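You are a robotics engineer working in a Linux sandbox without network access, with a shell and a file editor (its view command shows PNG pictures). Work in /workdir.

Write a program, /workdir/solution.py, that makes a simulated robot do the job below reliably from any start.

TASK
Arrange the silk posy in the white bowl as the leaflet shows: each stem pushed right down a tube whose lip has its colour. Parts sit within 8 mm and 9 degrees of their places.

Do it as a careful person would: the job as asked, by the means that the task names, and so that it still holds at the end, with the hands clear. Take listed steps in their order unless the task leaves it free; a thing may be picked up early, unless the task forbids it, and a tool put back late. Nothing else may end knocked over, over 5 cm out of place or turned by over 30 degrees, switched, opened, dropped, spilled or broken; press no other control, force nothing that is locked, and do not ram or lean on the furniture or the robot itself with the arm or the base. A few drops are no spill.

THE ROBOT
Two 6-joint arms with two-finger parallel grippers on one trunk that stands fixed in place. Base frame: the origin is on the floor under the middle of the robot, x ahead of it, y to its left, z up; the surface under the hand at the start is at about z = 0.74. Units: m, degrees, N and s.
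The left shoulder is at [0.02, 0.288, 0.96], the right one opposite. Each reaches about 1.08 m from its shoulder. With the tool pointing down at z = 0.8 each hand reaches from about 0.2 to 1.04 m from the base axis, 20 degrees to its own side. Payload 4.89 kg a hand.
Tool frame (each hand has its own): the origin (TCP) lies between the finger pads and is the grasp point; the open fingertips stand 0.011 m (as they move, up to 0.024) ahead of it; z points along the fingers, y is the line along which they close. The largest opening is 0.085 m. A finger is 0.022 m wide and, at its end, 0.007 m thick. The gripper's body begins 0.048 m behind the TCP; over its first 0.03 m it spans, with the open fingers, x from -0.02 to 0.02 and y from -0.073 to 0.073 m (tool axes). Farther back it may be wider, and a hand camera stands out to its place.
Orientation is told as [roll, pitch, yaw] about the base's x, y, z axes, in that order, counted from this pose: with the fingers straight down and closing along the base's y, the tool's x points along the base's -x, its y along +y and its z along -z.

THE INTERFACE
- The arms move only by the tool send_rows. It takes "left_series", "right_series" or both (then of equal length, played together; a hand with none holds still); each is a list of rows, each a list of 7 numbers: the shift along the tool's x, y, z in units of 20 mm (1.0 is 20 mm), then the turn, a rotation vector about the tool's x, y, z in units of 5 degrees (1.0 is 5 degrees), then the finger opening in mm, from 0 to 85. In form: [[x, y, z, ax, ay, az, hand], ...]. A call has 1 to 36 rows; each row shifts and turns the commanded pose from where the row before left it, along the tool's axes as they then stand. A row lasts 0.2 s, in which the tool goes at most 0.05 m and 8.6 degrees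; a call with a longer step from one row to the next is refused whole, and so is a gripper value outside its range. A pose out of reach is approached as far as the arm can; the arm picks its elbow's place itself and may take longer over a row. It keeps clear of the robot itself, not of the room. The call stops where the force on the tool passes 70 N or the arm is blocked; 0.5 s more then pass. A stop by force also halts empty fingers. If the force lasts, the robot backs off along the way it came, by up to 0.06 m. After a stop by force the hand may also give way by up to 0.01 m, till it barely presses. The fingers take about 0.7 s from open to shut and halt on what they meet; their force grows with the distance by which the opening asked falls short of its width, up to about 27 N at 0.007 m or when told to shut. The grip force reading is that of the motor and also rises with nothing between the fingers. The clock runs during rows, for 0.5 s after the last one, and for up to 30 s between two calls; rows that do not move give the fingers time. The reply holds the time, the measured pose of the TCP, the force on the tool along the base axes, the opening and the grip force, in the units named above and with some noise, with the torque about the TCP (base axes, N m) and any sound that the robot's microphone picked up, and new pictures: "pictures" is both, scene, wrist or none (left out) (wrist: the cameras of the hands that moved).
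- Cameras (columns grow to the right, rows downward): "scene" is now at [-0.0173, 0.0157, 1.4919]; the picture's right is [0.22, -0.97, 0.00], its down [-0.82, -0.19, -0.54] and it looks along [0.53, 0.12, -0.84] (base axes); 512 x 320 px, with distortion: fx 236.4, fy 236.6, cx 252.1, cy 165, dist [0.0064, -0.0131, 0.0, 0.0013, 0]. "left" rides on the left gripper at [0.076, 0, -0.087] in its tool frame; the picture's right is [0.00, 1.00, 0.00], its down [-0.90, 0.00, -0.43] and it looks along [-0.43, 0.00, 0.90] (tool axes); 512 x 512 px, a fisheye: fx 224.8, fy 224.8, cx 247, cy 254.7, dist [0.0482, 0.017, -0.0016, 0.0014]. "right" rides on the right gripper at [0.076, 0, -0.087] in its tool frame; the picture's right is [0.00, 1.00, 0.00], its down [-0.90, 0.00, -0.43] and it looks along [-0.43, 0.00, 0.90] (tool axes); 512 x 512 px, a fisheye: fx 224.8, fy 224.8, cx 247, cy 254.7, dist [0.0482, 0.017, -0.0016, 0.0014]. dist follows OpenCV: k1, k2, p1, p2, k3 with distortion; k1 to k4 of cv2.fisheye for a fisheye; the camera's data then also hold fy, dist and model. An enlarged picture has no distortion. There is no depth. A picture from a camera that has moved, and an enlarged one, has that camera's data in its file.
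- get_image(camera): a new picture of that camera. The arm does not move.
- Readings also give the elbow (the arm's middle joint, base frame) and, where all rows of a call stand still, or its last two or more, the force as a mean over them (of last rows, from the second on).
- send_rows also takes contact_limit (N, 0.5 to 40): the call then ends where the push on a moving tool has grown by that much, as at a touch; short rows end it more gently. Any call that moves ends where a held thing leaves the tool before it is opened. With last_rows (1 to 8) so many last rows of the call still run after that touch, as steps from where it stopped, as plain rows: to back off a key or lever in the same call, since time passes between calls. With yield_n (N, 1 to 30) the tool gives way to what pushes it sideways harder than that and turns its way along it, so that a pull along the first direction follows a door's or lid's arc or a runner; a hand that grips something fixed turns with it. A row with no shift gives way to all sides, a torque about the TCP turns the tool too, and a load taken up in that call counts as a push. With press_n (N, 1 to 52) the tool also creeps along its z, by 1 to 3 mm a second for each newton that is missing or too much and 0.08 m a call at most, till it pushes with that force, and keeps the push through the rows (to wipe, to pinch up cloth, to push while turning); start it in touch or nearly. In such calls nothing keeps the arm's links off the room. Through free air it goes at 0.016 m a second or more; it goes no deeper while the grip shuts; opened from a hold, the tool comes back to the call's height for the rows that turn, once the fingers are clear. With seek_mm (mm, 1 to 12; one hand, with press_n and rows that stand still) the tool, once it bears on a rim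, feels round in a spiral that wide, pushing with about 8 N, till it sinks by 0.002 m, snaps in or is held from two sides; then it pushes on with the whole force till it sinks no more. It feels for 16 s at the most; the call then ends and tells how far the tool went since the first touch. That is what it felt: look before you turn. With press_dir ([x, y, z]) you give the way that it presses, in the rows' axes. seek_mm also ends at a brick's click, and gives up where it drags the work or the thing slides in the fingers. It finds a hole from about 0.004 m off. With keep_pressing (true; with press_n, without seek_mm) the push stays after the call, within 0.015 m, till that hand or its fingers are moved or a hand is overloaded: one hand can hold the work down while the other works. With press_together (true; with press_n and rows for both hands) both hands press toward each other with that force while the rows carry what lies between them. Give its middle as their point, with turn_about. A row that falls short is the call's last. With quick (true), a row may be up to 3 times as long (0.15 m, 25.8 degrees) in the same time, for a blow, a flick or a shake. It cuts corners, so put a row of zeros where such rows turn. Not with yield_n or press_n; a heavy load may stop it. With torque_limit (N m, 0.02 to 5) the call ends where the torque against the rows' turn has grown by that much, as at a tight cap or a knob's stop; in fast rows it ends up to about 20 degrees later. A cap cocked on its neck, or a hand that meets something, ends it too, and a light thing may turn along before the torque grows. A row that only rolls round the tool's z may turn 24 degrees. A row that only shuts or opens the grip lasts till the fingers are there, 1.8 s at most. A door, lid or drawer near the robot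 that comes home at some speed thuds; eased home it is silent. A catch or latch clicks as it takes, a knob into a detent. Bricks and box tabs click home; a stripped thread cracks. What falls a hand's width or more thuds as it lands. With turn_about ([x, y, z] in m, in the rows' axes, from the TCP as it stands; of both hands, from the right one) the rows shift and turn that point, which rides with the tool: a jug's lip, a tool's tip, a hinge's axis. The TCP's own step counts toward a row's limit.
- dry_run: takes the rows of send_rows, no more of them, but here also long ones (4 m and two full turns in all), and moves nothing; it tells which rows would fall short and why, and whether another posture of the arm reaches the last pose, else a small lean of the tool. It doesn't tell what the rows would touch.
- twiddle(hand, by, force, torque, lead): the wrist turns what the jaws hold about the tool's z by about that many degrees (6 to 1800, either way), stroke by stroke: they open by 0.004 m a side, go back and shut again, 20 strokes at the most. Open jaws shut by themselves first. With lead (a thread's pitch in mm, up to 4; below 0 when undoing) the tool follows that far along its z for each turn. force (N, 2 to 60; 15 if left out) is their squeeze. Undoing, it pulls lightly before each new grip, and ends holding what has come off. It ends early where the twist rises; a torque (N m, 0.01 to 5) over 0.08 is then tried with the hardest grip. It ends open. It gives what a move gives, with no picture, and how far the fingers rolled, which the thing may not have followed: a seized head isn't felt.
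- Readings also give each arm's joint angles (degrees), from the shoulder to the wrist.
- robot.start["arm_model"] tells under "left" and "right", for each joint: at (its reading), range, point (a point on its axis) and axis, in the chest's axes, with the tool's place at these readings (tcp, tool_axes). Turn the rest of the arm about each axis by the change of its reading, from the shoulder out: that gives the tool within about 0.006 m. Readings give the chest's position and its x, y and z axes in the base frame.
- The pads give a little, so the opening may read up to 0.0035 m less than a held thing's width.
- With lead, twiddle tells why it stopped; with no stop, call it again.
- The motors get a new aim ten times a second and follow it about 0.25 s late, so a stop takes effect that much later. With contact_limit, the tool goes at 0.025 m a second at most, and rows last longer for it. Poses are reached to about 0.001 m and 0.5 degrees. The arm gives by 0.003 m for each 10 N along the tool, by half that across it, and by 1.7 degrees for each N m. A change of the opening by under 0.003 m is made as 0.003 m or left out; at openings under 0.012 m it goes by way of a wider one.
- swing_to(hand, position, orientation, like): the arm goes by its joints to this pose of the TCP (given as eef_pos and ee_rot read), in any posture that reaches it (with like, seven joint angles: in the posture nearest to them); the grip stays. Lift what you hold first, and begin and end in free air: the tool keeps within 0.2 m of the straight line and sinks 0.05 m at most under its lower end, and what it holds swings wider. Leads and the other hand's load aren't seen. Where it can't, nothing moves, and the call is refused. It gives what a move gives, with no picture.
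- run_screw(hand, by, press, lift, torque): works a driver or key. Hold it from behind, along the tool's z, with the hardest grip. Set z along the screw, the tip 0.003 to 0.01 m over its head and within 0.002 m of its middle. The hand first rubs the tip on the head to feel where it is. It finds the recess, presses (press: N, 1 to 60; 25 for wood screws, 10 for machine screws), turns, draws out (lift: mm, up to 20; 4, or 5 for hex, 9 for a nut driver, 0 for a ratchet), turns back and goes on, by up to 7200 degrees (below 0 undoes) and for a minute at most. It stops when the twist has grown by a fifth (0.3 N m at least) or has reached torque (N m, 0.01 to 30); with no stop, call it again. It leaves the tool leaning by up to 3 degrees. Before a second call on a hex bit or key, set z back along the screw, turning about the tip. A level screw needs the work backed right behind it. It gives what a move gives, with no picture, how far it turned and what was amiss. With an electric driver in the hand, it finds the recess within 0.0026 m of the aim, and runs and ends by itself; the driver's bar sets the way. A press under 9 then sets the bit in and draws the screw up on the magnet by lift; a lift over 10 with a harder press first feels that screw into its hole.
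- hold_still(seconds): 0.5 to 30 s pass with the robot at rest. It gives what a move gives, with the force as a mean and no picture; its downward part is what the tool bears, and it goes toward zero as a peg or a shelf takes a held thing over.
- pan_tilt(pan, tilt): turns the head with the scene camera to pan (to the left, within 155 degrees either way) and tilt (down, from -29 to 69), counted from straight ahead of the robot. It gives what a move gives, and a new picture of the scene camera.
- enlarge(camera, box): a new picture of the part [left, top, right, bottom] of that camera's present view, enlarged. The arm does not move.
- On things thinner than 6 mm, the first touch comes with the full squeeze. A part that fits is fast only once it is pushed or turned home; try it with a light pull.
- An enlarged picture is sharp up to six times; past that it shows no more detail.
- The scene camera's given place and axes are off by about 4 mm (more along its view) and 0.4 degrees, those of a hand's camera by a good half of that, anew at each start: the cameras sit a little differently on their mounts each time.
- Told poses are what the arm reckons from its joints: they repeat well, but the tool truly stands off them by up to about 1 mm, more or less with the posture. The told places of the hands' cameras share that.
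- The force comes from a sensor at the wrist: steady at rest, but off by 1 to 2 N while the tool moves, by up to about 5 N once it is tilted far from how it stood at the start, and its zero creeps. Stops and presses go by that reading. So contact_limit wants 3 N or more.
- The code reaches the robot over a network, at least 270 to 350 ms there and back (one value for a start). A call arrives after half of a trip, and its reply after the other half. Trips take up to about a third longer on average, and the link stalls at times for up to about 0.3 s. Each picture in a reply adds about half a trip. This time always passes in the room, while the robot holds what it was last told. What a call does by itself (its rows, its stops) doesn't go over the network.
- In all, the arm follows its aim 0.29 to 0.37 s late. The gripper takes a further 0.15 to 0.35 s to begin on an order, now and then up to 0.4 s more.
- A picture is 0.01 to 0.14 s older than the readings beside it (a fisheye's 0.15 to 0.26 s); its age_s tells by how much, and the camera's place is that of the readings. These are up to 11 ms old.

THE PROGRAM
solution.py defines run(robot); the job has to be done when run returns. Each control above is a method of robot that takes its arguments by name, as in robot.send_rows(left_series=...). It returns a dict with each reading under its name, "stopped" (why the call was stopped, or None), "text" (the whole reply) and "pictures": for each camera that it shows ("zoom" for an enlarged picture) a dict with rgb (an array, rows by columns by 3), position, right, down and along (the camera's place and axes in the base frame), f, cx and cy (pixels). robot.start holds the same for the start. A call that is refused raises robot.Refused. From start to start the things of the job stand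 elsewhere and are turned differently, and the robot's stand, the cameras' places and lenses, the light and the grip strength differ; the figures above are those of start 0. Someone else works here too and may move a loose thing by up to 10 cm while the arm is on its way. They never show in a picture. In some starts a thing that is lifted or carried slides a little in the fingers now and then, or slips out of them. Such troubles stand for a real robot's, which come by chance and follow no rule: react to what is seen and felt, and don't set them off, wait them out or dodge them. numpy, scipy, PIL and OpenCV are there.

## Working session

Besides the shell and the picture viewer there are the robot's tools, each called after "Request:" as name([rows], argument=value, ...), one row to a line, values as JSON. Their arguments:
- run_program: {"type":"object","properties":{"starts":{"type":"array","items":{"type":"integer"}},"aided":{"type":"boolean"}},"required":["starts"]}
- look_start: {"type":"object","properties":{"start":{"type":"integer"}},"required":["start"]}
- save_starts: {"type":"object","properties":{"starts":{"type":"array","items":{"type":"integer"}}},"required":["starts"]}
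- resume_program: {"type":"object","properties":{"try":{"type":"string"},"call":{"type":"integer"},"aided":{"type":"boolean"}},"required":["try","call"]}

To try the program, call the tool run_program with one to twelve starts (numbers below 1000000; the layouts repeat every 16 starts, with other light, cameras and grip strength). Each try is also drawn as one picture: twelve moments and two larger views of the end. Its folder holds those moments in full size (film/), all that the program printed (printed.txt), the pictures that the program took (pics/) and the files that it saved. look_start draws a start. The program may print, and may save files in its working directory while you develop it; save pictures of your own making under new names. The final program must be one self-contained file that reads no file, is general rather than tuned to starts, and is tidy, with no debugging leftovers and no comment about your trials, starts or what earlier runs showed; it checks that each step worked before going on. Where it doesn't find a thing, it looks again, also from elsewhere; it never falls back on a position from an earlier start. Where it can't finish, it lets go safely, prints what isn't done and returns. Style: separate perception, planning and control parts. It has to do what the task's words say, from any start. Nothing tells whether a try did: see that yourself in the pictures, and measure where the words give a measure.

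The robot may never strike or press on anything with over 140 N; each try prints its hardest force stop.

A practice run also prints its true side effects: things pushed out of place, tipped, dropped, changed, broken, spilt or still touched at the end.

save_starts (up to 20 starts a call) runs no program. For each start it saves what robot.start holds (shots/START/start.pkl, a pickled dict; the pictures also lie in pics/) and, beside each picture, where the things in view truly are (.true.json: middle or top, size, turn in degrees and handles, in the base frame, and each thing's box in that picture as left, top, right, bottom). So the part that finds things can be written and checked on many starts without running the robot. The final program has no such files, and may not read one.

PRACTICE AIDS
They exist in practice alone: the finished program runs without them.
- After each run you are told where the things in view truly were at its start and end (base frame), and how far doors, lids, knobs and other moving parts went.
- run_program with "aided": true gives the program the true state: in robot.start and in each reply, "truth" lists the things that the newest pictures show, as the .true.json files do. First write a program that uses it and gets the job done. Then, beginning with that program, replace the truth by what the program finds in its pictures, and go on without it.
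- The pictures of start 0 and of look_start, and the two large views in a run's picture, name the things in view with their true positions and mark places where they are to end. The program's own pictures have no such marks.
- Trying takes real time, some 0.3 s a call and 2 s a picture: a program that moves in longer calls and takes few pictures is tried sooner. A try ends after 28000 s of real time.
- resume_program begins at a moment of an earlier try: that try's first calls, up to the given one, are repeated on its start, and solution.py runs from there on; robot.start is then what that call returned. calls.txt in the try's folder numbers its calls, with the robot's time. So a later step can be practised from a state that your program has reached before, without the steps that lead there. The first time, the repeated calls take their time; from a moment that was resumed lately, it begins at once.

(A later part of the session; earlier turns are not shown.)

View /workdir/v/l0.png

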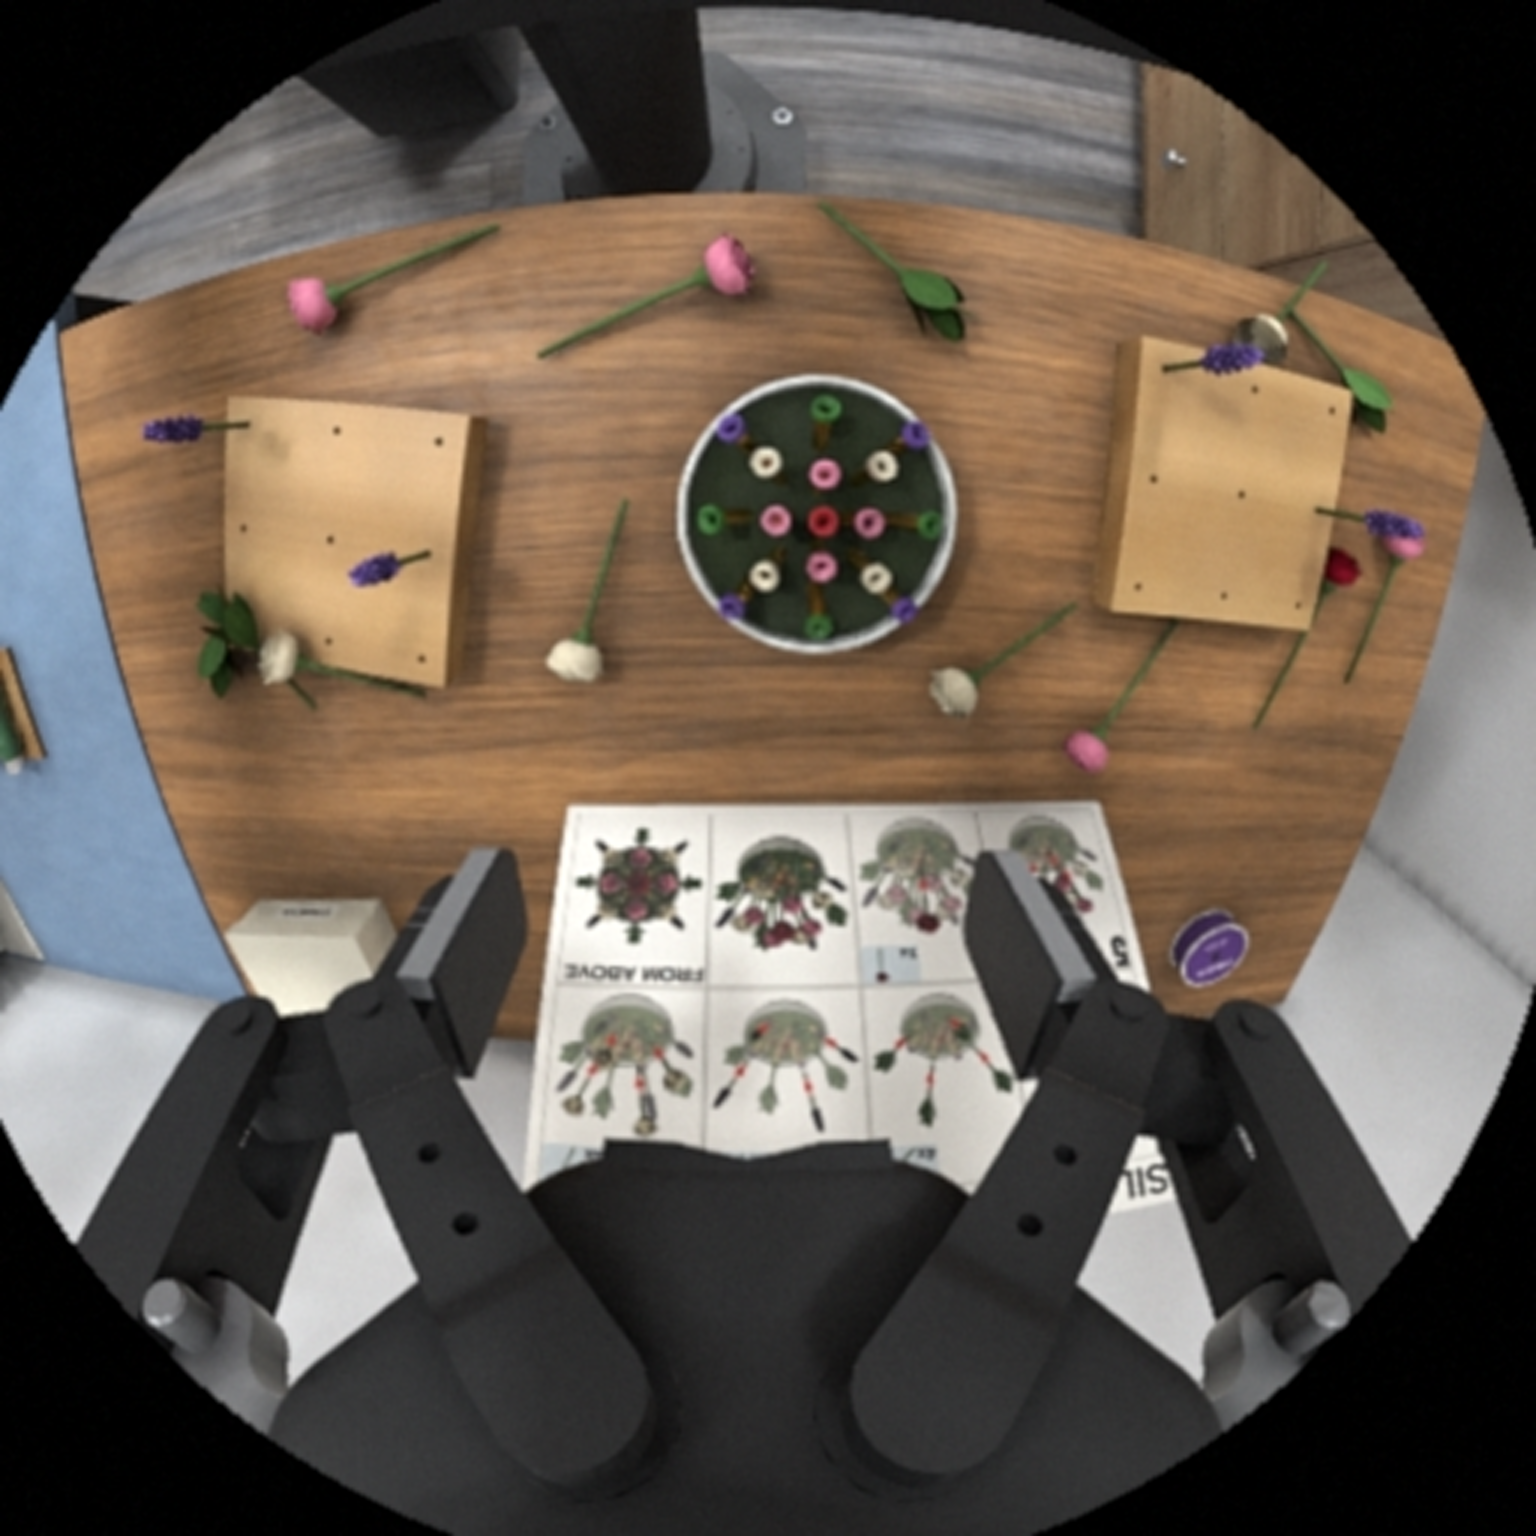

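View /workdir/v/scene0.png

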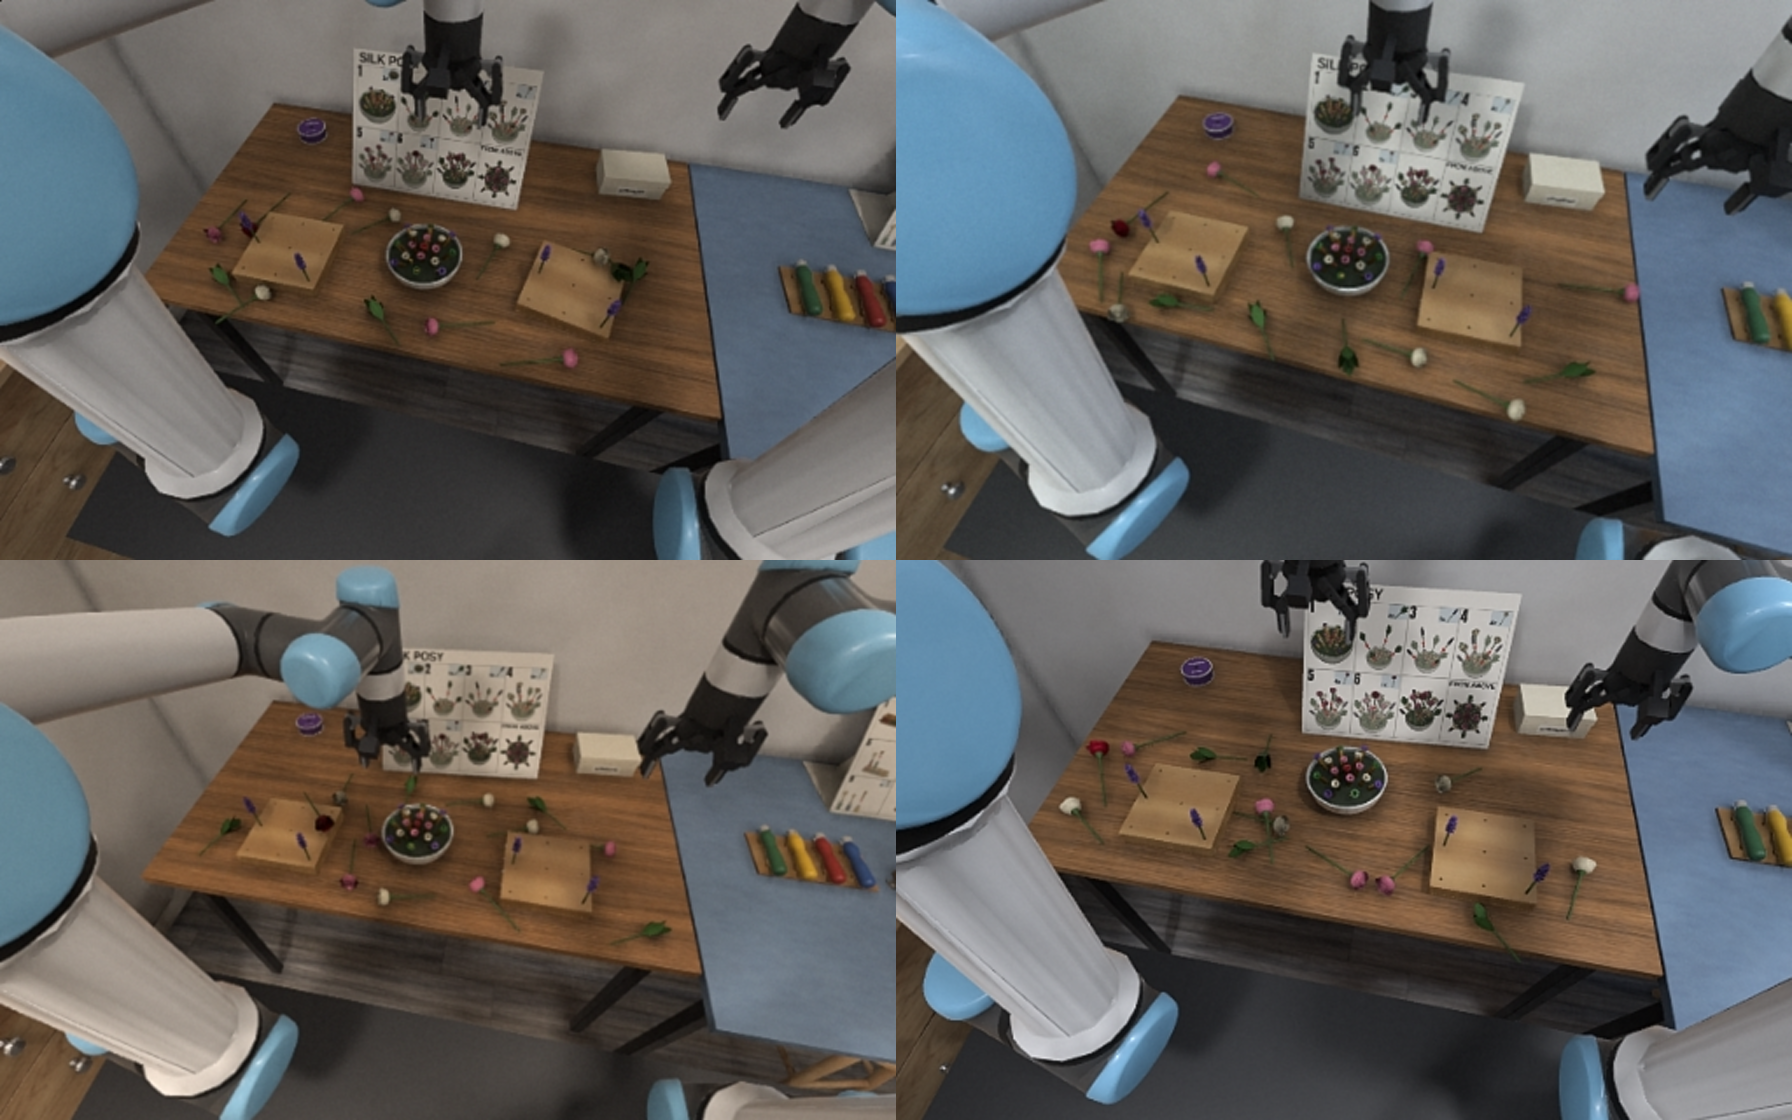

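View /workdir/v/scene1.png

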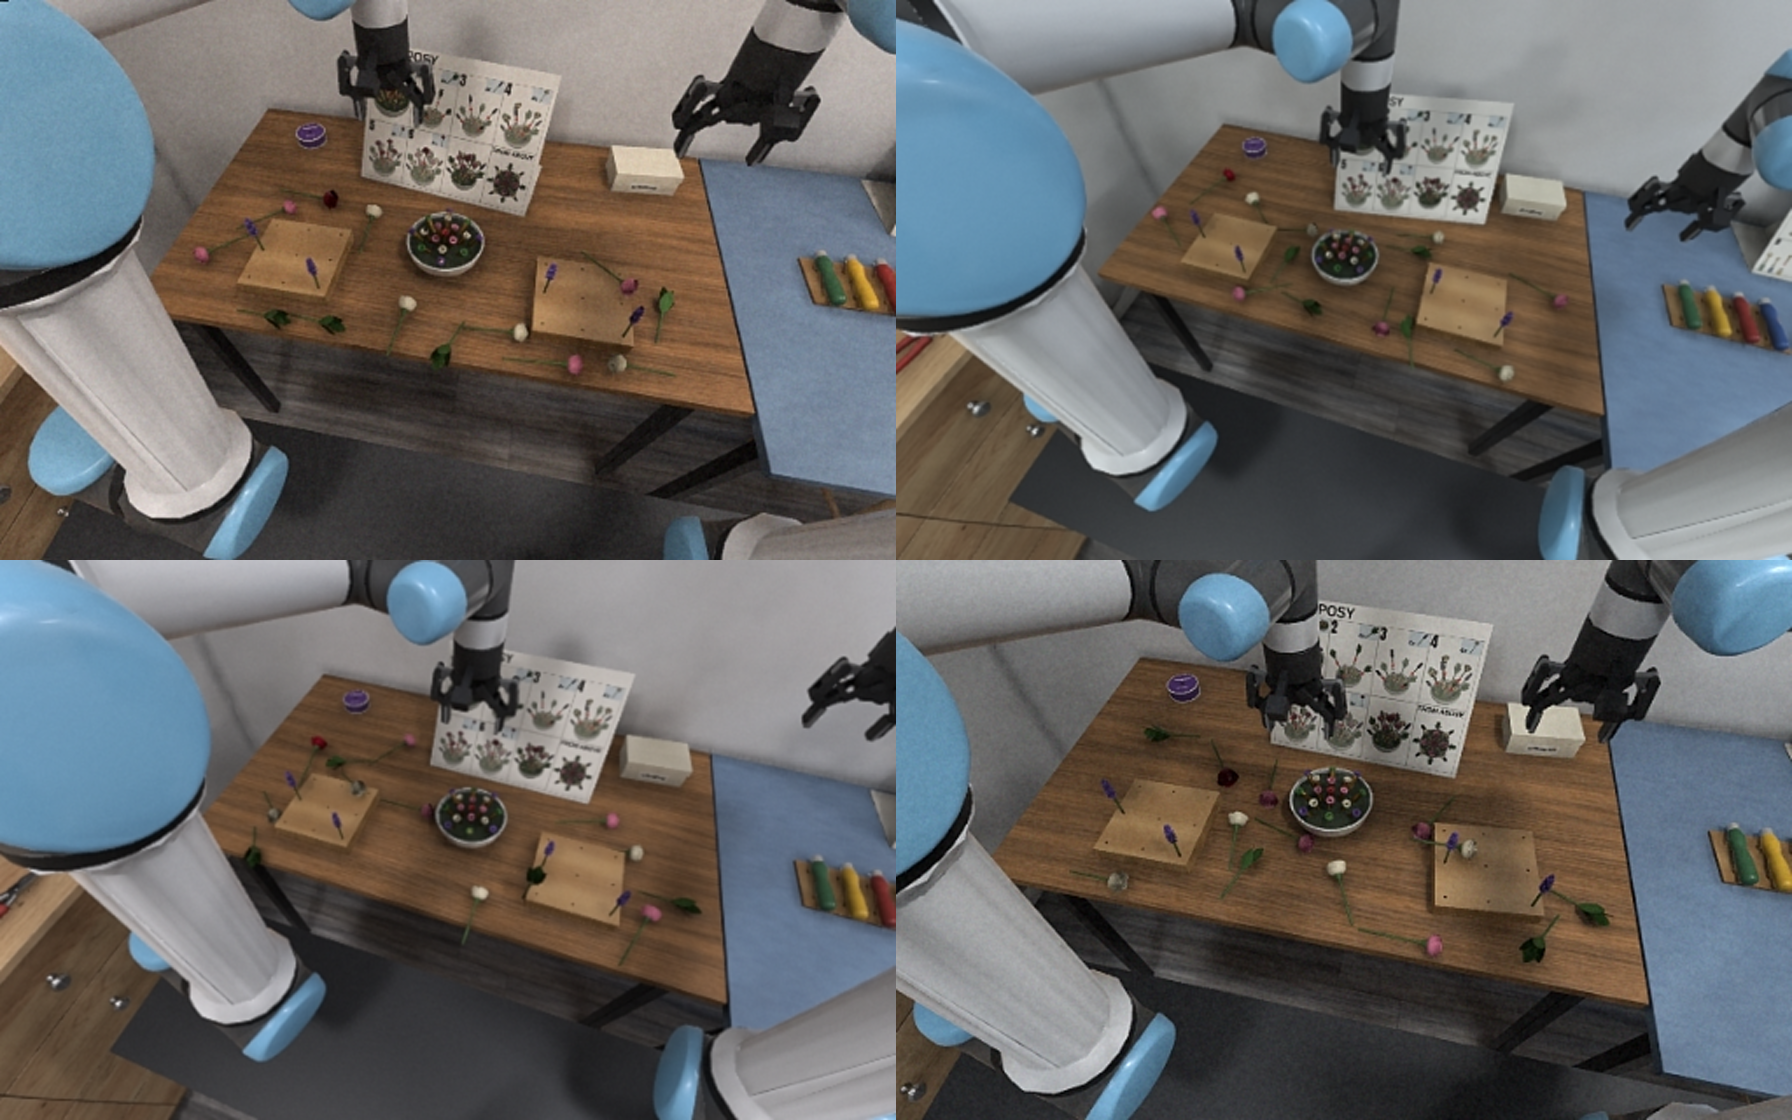

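View /workdir/v/scene2.png

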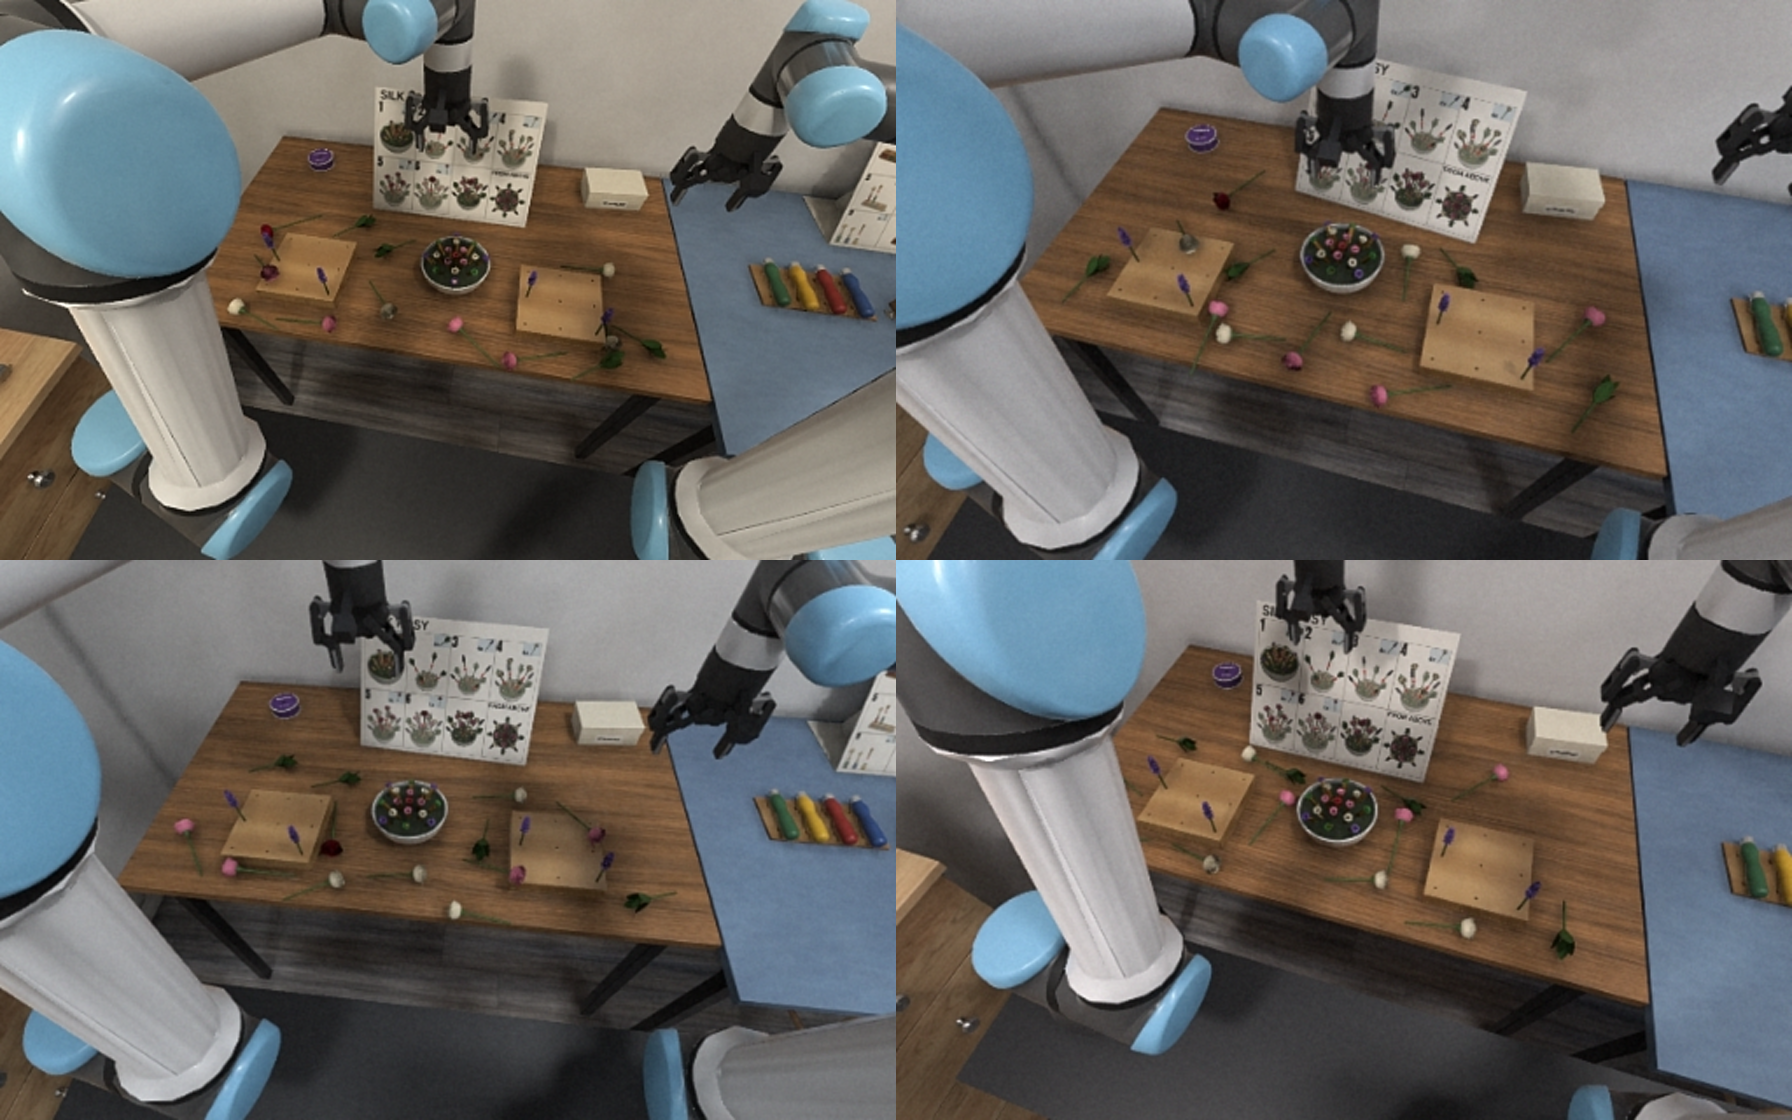

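View /workdir/v/scene3.png

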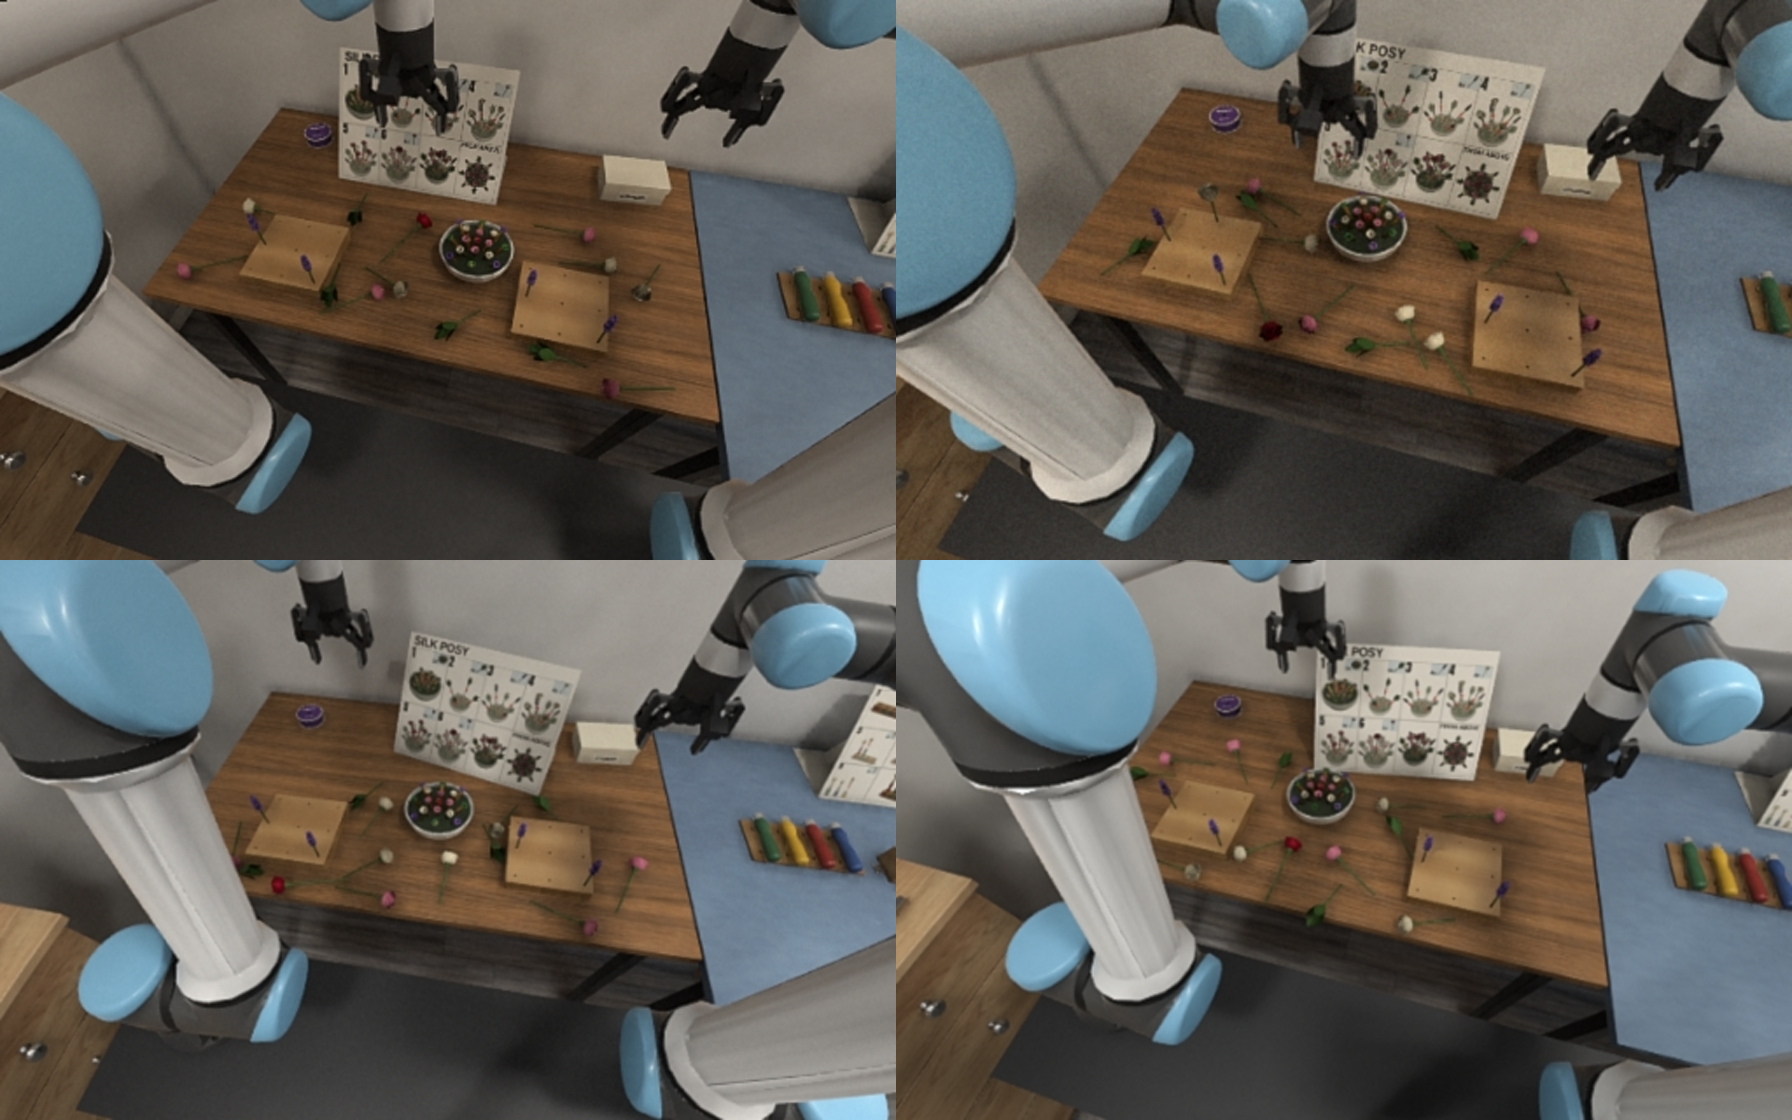

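```bash
cd /workdir && cat > base.py <<'EOF'
import numpy as np, pickle, time
from scipy.spatial.transform import Rotation as Rot
R0=np.diag([-1.,1.,-1.])
def rot_of(rpy): return Rot.from_euler('xyz',rpy,degrees=True).as_matrix()@R0
def rpy_of(R): return Rot.from_matrix(R@R0.T).as_euler('xyz',degrees=True)
def unit(v): v=np.asarray(v,float); return v/np.linalg.norm(v)
class Arm:
    def __init__(s,robot,side):
        s.r=robot; s.side=side; s.gap=85.; s.read(robot.start)
    def read(s,rep):
        s.rep=rep
        s.p=np.array(rep[s.side+'_eef_pos'],float); s.R=rot_of(rep[s.side+'_ee_rot'])
    def rows(s,p0,R0_,p,R,gap,step=0.045,ang=8.):
        rv=Rot.from_matrix(R0_.T@R).as_rotvec()
        n=int(max(1,np.ceil(np.linalg.norm(p-p0)/step),np.ceil(np.degrees(np.linalg.norm(rv))/ang)))
        out=[]
        for i in range(n):
            Ri=R0_@Rot.from_rotvec(rv*i/n).as_matrix()
            out.append([float(v) for v in list(Ri.T@(p-p0)/n/0.02)+list(np.degrees(rv)/n/5)+[gap]])
        return out
    def go(s,p,R=None,gap=None,step=0.045,ang=8.,still=0,**kw):
        if R is None: R=s.R
        if gap is not None: s.gap=gap
        rows=s.rows(s.p,s.R,np.array(p,float),R,s.gap,step,ang)+[[0,0,0,0,0,0,s.gap]]*still
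        while rows:
            rep=s.r.send_rows(**{s.side+'_series':rows[:36]},**kw); rows=rows[36:]
            s.read(rep)
            if rep['stopped']: print('STOP',rep['stopped']); break
        print(s.side,'err mm',np.round((s.p-p)*1000,1),'deg',np.round(np.degrees(Rot.from_matrix(R@s.R.T).as_rotvec()),1),'F',rep[s.side+'_contact_force'],'gap',rep[s.side+'_finger_gap'],'q',rep[s.side+'_joint angles'],'t',rep['t'])
        return rep
LOG=[]
def keep(name,rep):
    LOG.append((name,dict(rep))); pickle.dump(LOG,open('log.pkl','wb'))
EOF
cat > exp1.py <<'EOF'
def run(robot):
    L=Arm(robot,'left'); Rr=Arm(robot,'right')
    for t in robot.start.get('truth',[]): print(t)
    rep=L.go([0.5,0.5,1.1],still=1)
    print(rep['text'])
    print(list(rep.keys()))
    rep=robot.enlarge(camera='scene',box=[195,20,320,125]); keep('leaf',rep)
    print(rep['text']); print({k:v for k,v in rep['pictures']['zoom'].items() if k!='rgb'}, rep['pictures']['zoom']['rgb'].shape)
    rep=robot.enlarge(camera='scene',box=[210,115,275,175]); keep('bowl',rep)
    rep=L.go([0.62,0.15,0.98],rot_of([0,-35,0]),still=2,pictures='wrist'); keep('a',rep)
    rep=robot.enlarge(camera='left',box=[130,130,380,330]); keep('a',rep)
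    print(rep['text']); print({k:v for k,v in rep['pictures']['zoom'].items() if k!='rgb'}, rep['pictures']['zoom']['rgb'].shape)
    rep=robot.enlarge(camera='left',box=[130,130,260,260]); keep('a',rep)
    rep=robot.enlarge(camera='left',box=[250,130,380,260]); keep('a',rep)
    B=np.array([0.503,0.174,0.80])
    for i,(off,rpy) in enumerate([([0.03,0,0.09],[0,0,0]),([0.03,0,0.09],[0,0,90]),([-0.05,0,0.06],[0,-40,0]),([0,0.06,0.06],[0,-40,-90])]):
        rep=L.go(B+off,rot_of(rpy),still=2,pictures='both'); keep('b%d'%i,rep)
        rep=robot.enlarge(camera='left',box=[127,80,367,320]); keep('bz%d'%i,rep)
    rep=L.go(B+[0,0,0.15],rot_of([0,0,0]),gap=0,still=5,pictures='both'); keep('c',rep)
    rep=L.go([0.43,0.08,0.82],rot_of([0,0,0]),gap=30,still=5,pictures='both'); keep('d',rep)
    rep=robot.enlarge(camera='left',box=[127,80,367,320]); keep('dz',rep)
    rep=L.go([0.43,0.08,0.95])
EOF
cat base.py exp1.py > solution.py
```

```text
(no output)
```

Request:
run_program(starts=[0], aided=true)

```text
start 0: the program ran to its end; ended at 36 s after 19 calls; force stops 0; side effects: none; picture: runs/003_start0/film.png
truly, at the start (base frame, m): posy bowl middle [0.503, 0.174, 0.779], turned -90.0 degrees; leaf sprig middle [0.344, 0.222, 0.75], turned 133.0 degrees; leaf sprig middle [0.577, -0.219, 0.775], turned -174.0 degrees; leaf sprig middle [0.35, 0.568, 0.75], turned 140.0 degrees; leaf sprig middle [0.557, -0.27, 0.75], turned 66.0 degrees; lavender stem middle [0.391, 0.394, 0.808], turned -90.0 degrees; lavender stem middle [0.419, -0.201, 0.808], turned -12.0 degrees; lavender stem middle [0.463, 0.544, 0.808], turned 90.0 degrees; lavender stem middle [0.519, -0.071, 0.808], turned 168.0 degrees; cream rose middle [0.592, 0.315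, 0.752], turned 35.0 degrees; cream rose middle [0.553, 0.035, 0.752], turned 71.0 degrees; cream rose middle [0.317, 0.518, 0.748], turned 43.0 degrees; cream rose middle [0.6, -0.154, 0.769], turned 144.0 degrees; pink rose middle [0.53, 0.662, 0.751], turned -92.0 degrees; pink rose middle [0.373, 0.067, 0.752], turned -159.0 degrees; pink rose middle [0.615, 0.42, 0.751], turned 55.0 degrees
truly, at the end (base frame, m): posy bowl middle [0.503, 0.174, 0.779], turned -90.0 degrees; leaf sprig middle [0.344, 0.222, 0.75], turned 133.0 degrees; leaf sprig middle [0.577, -0.219, 0.775], turned -174.0 degrees; leaf sprig middle [0.35, 0.568, 0.75], turned 140.0 degrees; leaf sprig middle [0.557, -0.27, 0.75], turned 66.0 degrees; lavender stem middle [0.391, 0.394, 0.808], turned -90.0 degrees; lavender stem middle [0.419, -0.201, 0.808], turned -12.0 degrees; lavender stem middle [0.463, 0.544, 0.808], turned 90.0 degrees; lavender stem middle [0.519, -0.071, 0.808], turned 168.0 degrees; cream rose middle [0.592, 0.315, 0.752], turned 35.0 degrees; cream rose middle [0.553, 0.035, 0.752], turned 71.0 degrees; cream rose middle [0.317, 0.518, 0.748], turned 43.0 degrees; cream rose middle [0.6, -0.154, 0.769], turned 144.0 degrees; pink rose middle [0.53, 0.662, 0.751], turned -92.0 degrees; pink rose middle [0.373, 0.067, 0.752], turned -159.0 degrees; pink rose middle [0.615, 0.42, 0.751], turned 55.0 degrees
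0.0]
right_contact_force: [-0.8, 0.6, 0.8]
right_moment: [-0.09, -0.1, 0.01]
right_finger_gap: 0.0852
right_finger_force: 0.0
right_joint angles: [-4.0, 12.7, 0.0, 82.5, 95.2, 90.0, -4.0]
right_elbow: [0.1541, -0.4199, 1.3751]
left joints allow a turn about the tool's z of: [140.0, -200.0]
chest position: [0.0001, -0.0, 0.96]
chest axes: [[1.0, 0.0001, 0.0], [-0.0001, 1.0, 0.0], [0.0, 0.0, 1.0]]
head pan, tilt: [12.9, 57.2]
['stopped', 'text', 't', 'left_eef_pos', 'left_ee_rot', 'left_contact_force', 'left_moment', 'left_finger_gap', 'left_finger_force', 'left_joint angles', 'left_elbow', 'right_eef_pos', 'right_ee_rot', 'right_contact_force', 'right_moment', 'right_finger_gap', 'right_finger_force', 'right_joint angles', 'right_elbow', "left joints allow a turn about the tool's z of", 'chest position', 'chest axes', 'head pan, tilt', 'truth', 'pictures']
3.05 times; it has an f, cx and cy of its own
{'position': array([-0.0173,  0.0156,  1.4919]), 'right': array([ 0.2229, -0.9748,  0.    ]), 'down': array([-0.819 , -0.1873, -0.5424]), 'along': array([ 0.5288,  0.1209, -0.8401]), 'f': 720.0, 'cx': 239.8, 'cy': 441.4, 'age_s': 0.096} (320, 512, 3)
left err mm [ 0.5 -0.3 -0.3] deg [0.  0.  0.1] F [0.1, -0.8, 0.6] gap 0.0852 q [17.1, 13.3, 0.0, 116.5, 163.6, 99.6, 14.0] t 7.0
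1.69 times; it has an f, cx and cy of its own
{'position': array([0.5084, 0.1504, 1.0078]), 'right': array([ 0.001 ,  1.    , -0.0021]), 'down': array([0.4918, 0.0013, 0.8707]), 'along': array([ 0.8707, -0.0018, -0.4918]), 'f': 379.8, 'cx': 236.0, 'cy': 311.9, 'age_s': 0.192} (512, 512, 3)
left err mm [0.2 0.4 0.2] deg [-0.2  0.1 -0.2] F [-0.3, 0.0, 0.1] gap 0.0852 q [13.0, 14.4, 0.0, 113.3, 127.7, 90.2, 13.2] t 11.0
left err mm [0.1 0.4 0.2] deg [0.1 0.1 0.2] F [0.2, 0.3, 0.0] gap 0.0852 q [12.9, 14.4, 0.0, 113.3, 127.8, 90.0, 102.7] t 15.7
left err mm [-0.1  0.   0.9] deg [-0.2 -0.1 -0.1] F [0.7, -0.5, 1.3] gap 0.0852 q [23.1, 18.2, 0.0, 146.5, 202.3, 104.8, 18.1] t 20.5
left err mm [ 0.5 -0.4 -1.2] deg [ 0.2  0.2 -0.3] F [2.2, -0.3, 1.2] gap 0.0852 q [-13.7, 12.0, 0.0, 131.0, 132.1, 51.1, -107.4] t 25.1
left err mm [-0.1  0.4  0.3] deg [-0.  -0.4  0.2] F [-1.2, 0.4, -0.5] gap 0.0 q [13.6, 6.3, 0.0, 112.6, 118.5, 89.9, 13.4] t 30.5
left err mm [ 0.3 -0.2 -0.4] deg [-0.1 -0.1  0.2] F [0.2, 0.2, -0.5] gap 0.03 q [27.2, 18.5, 0.0, 121.8, 140.1, 90.1, 26.9] t 33.6
left err mm [0.  0.8 0. ] deg [ 0.   0.1 -0. ] F [0.5, 0.1, -1.0] gap 0.03 q [27.1, 5.6, 0.0, 113.6, 119.1, 90.1, 26.9] t 36.1
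```

```bash
cd /workdir && ls -R runs/003_start0 | head -80; cat runs/003_start0/calls.txt | cut -c1-200; head -20 runs/003_start0/printed.txt
```

```text
runs/003_start0:
calls.txt
film
film.png
log.pkl
pics
printed.txt
solution.py

runs/003_start0/film:
00_0s.png
01_7s.png
02_7s.png
03_11s.png
04_16s.png
05_20s.png
06_20s.png
07_25s.png
08_31s.png
09_34s.png
10_34s.png
11_36s.png

runs/003_start0/pics:
000_left.json
000_left.png
000_right.json
000_right.png
000_scene.json
000_scene.png
002_zoom.json
002_zoom.png
003_zoom.json
003_zoom.png
004_left.json
004_left.png
006_zoom.json
006_zoom.png
007_zoom.json
007_zoom.png
008_zoom.json
008_zoom.png
009_left.json
009_left.png
009_scene.json
009_scene.png
010_zoom.json
010_zoom.png
011_left.json
011_left.png
011_scene.json
011_scene.png
012_zoom.json
012_zoom.png
013_left.json
013_left.png
013_scene.json
013_scene.png
014_zoom.json
014_zoom.png
015_left.json
015_left.png
015_scene.json
015_scene.png
016_zoom.json
016_zoom.png
017_left.json
017_left.png
017_scene.json
017_scene.png
018_left.json
018_left.png
018_scene.json
018_scene.png
019_zoom.json
019_zoom.png
1 2.8 s send_rows
2 3.1 s enlarge
3 3.6 s enlarge
4 7.0 s send_rows
5 7.5 s enlarge
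6 8.0 s enlarge
7 8.5 s enlarge
8 11.0 s send_rows
9 11.7 s enlarge
10 15.7 s send_rows
11 16.4 s enlarge
12 20.5 s send_rows
13 21.2 s enlarge
14 25.1 s send_rows
15 25.8 s enlarge
16 30.5 s send_rows
17 33.6 s send_rows
18 34.3 s enlarge
19 36.1 s send_rows
{'name': 'posy bowl', 'centre': [0.503, 0.174, 0.779], 'size': [0.162, 0.162, 0.078], 'yaw': -90.0, 'tilt': 0, 'foot_top_z': [0.74, 0.818]}
{'name': 'leaf sprig', 'centre': [0.344, 0.222, 0.75], 'size': [0.037, 0.038, 0.122], 'yaw': 133.0, 'tilt': 81, 'foot_top_z': [0.715, 0.785]}
{'name': 'leaf sprig', 'centre': [0.577, -0.219, 0.775], 'size': [0.037, 0.038, 0.122], 'yaw': -174.0, 'tilt': 68, 'foot_top_z': [0.733, 0.817]}
{'name': 'leaf sprig', 'centre': [0.35, 0.568, 0.75], 'size': [0.037, 0.038, 0.122], 'yaw': 140.0, 'tilt': 81, 'foot_top_z': [0.715, 0.785]}
{'name': 'leaf sprig', 'centre': [0.557, -0.27, 0.75], 'size': [0.037, 0.038, 0.122], 'yaw': 66.0, 'tilt': 81, 'foot_top_z': [0.715, 0.785]}
{'name': 'lavender stem', 'centre': [0.391, 0.394, 0.808], 'size': [0.016, 0.015, 0.119], 'yaw': -90.0, 'tilt': 1, 'foot_top_z': [0.748, 0.867]}
{'name': 'lavender stem', 'centre': [0.419, -0.201, 0.808], 'size': [0.016, 0.015, 0.119], 'yaw': -12.0, 'tilt': 1, 'foot_top_z': [0.748, 0.867]}
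{'name': 'lavender stem', 'centre': [0.463, 0.544, 0.808], 'size': [0.016, 0.015, 0.119], 'yaw': 90.0, 'tilt': 1, 'foot_top_z': [0.748, 0.867]}
{'name': 'lavender stem', 'centre': [0.519, -0.071, 0.808], 'size': [0.016, 0.015, 0.119], 'yaw': 168.0, 'tilt': 1, 'foot_top_z': [0.748, 0.867]}
{'name': 'cream rose', 'centre': [0.592, 0.315, 0.752], 'size': [0.04, 0.04, 0.125], 'yaw': 35.0, 'tilt': 81, 'foot_top_z': [0.722, 0.781]}
{'name': 'cream rose', 'centre': [0.553, 0.035, 0.752], 'size': [0.04, 0.04, 0.125], 'yaw': 71.0, 'tilt': 81, 'foot_top_z': [0.722, 0.781]}
{'name': 'cream rose', 'centre': [0.317, 0.518, 0.748], 'size': [0.04, 0.04, 0.125], 'yaw': 43.0, 'tilt': 78, 'foot_top_z': [0.711, 0.785]}
{'name': 'cream rose', 'centre': [0.6, -0.154, 0.769], 'size': [0.04, 0.04, 0.125], 'yaw': 144.0, 'tilt': 64, 'foot_top_z': [0.719, 0.819]}
{'name': 'pink rose', 'centre': [0.53, 0.662, 0.751], 'size': [0.04, 0.04, 0.145], 'yaw': -92.0, 'tilt': 83, 'foot_top_z': [0.718, 0.785]}
{'name': 'pink rose', 'centre': [0.373, 0.067, 0.752], 'size': [0.04, 0.04, 0.145], 'yaw': -159.0, 'tilt': 82, 'foot_top_z': [0.722, 0.781]}
{'name': 'pink rose', 'centre': [0.615, 0.42, 0.751], 'size': [0.04, 0.04, 0.145], 'yaw': 55.0, 'tilt': 83, 'foot_top_z': [0.718, 0.785]}
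left err mm [0.  0.8 0.2] deg [ 0.1 -0.1  0. ] F [-0.1, 0.3, 0.3] gap 0.0852 q [-27.8, -8.6, 0.0, 104.2, 95.6, 89.9, -27.9] t 2.8
t: 2.8
left_eef_pos: [0.5, 0.5008, 1.1002]
left_ee_rot: [-0.1, 0.0, -0.1]
```

View /workdir/runs/003_start0/film.png

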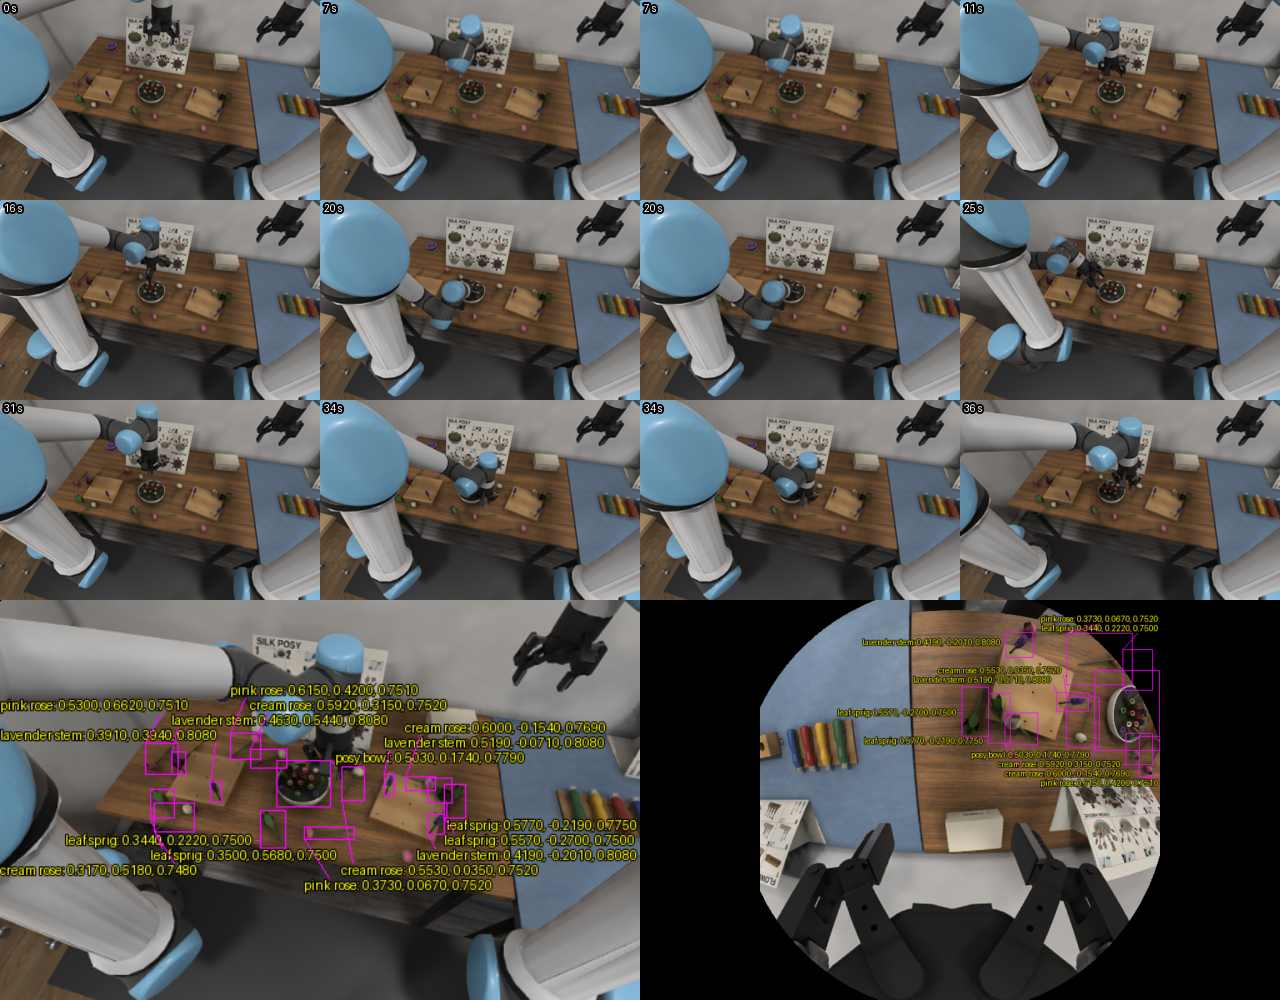

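```bash
cd /workdir && cat > mont.py <<'EOF'
import sys,cv2,numpy as np
def mont(out,files,cols=3,size=512,rot=False):
    ims=[]
    for f in files:
        im=cv2.imread(f) if isinstance(f,str) else f
        if rot: im=im[::-1,::-1]
        s=size/max(im.shape[:2]); im=cv2.resize(im,None,fx=s,fy=s,interpolation=cv2.INTER_CUBIC if s>1 else cv2.INTER_AREA)
        c=np.zeros((size,size,3),np.uint8); c[:im.shape[0],:im.shape[1]]=im[:size,:size]
        if isinstance(f,str): cv2.putText(c,f.split('/')[-1],(4,14),0,0.5,(0,255,255),1)
        ims.append(c)
    while len(ims)%cols: ims.append(ims[0]*0)
    cv2.imwrite(out,np.vstack([np.hstack(ims[i:i+cols]) for i in range(0,len(ims),cols)]))
if __name__=='__main__':
    mont(sys.argv[1],sys.argv[4:],int(sys.argv[2]),int(sys.argv[3]))
EOF
P=runs/003_start0/pics; python3 -c "
from mont import *
P='runs/003_start0/pics/'
mont('v/a.png',[P+'006_zoom.png',P+'007_zoom.png',P+'008_zoom.png',P+'002_zoom.png'],2,760,rot=True)
mont('v/b.png',[P+'010_zoom.png',P+'012_zoom.png',P+'014_zoom.png',P+'016_zoom.png'],2,760)
mont('v/c.png',[P+'017_left.png',P+'018_left.png',P+'019_zoom.png',P+'013_left.png'],2,700)
"
```

```text
(no output)
```

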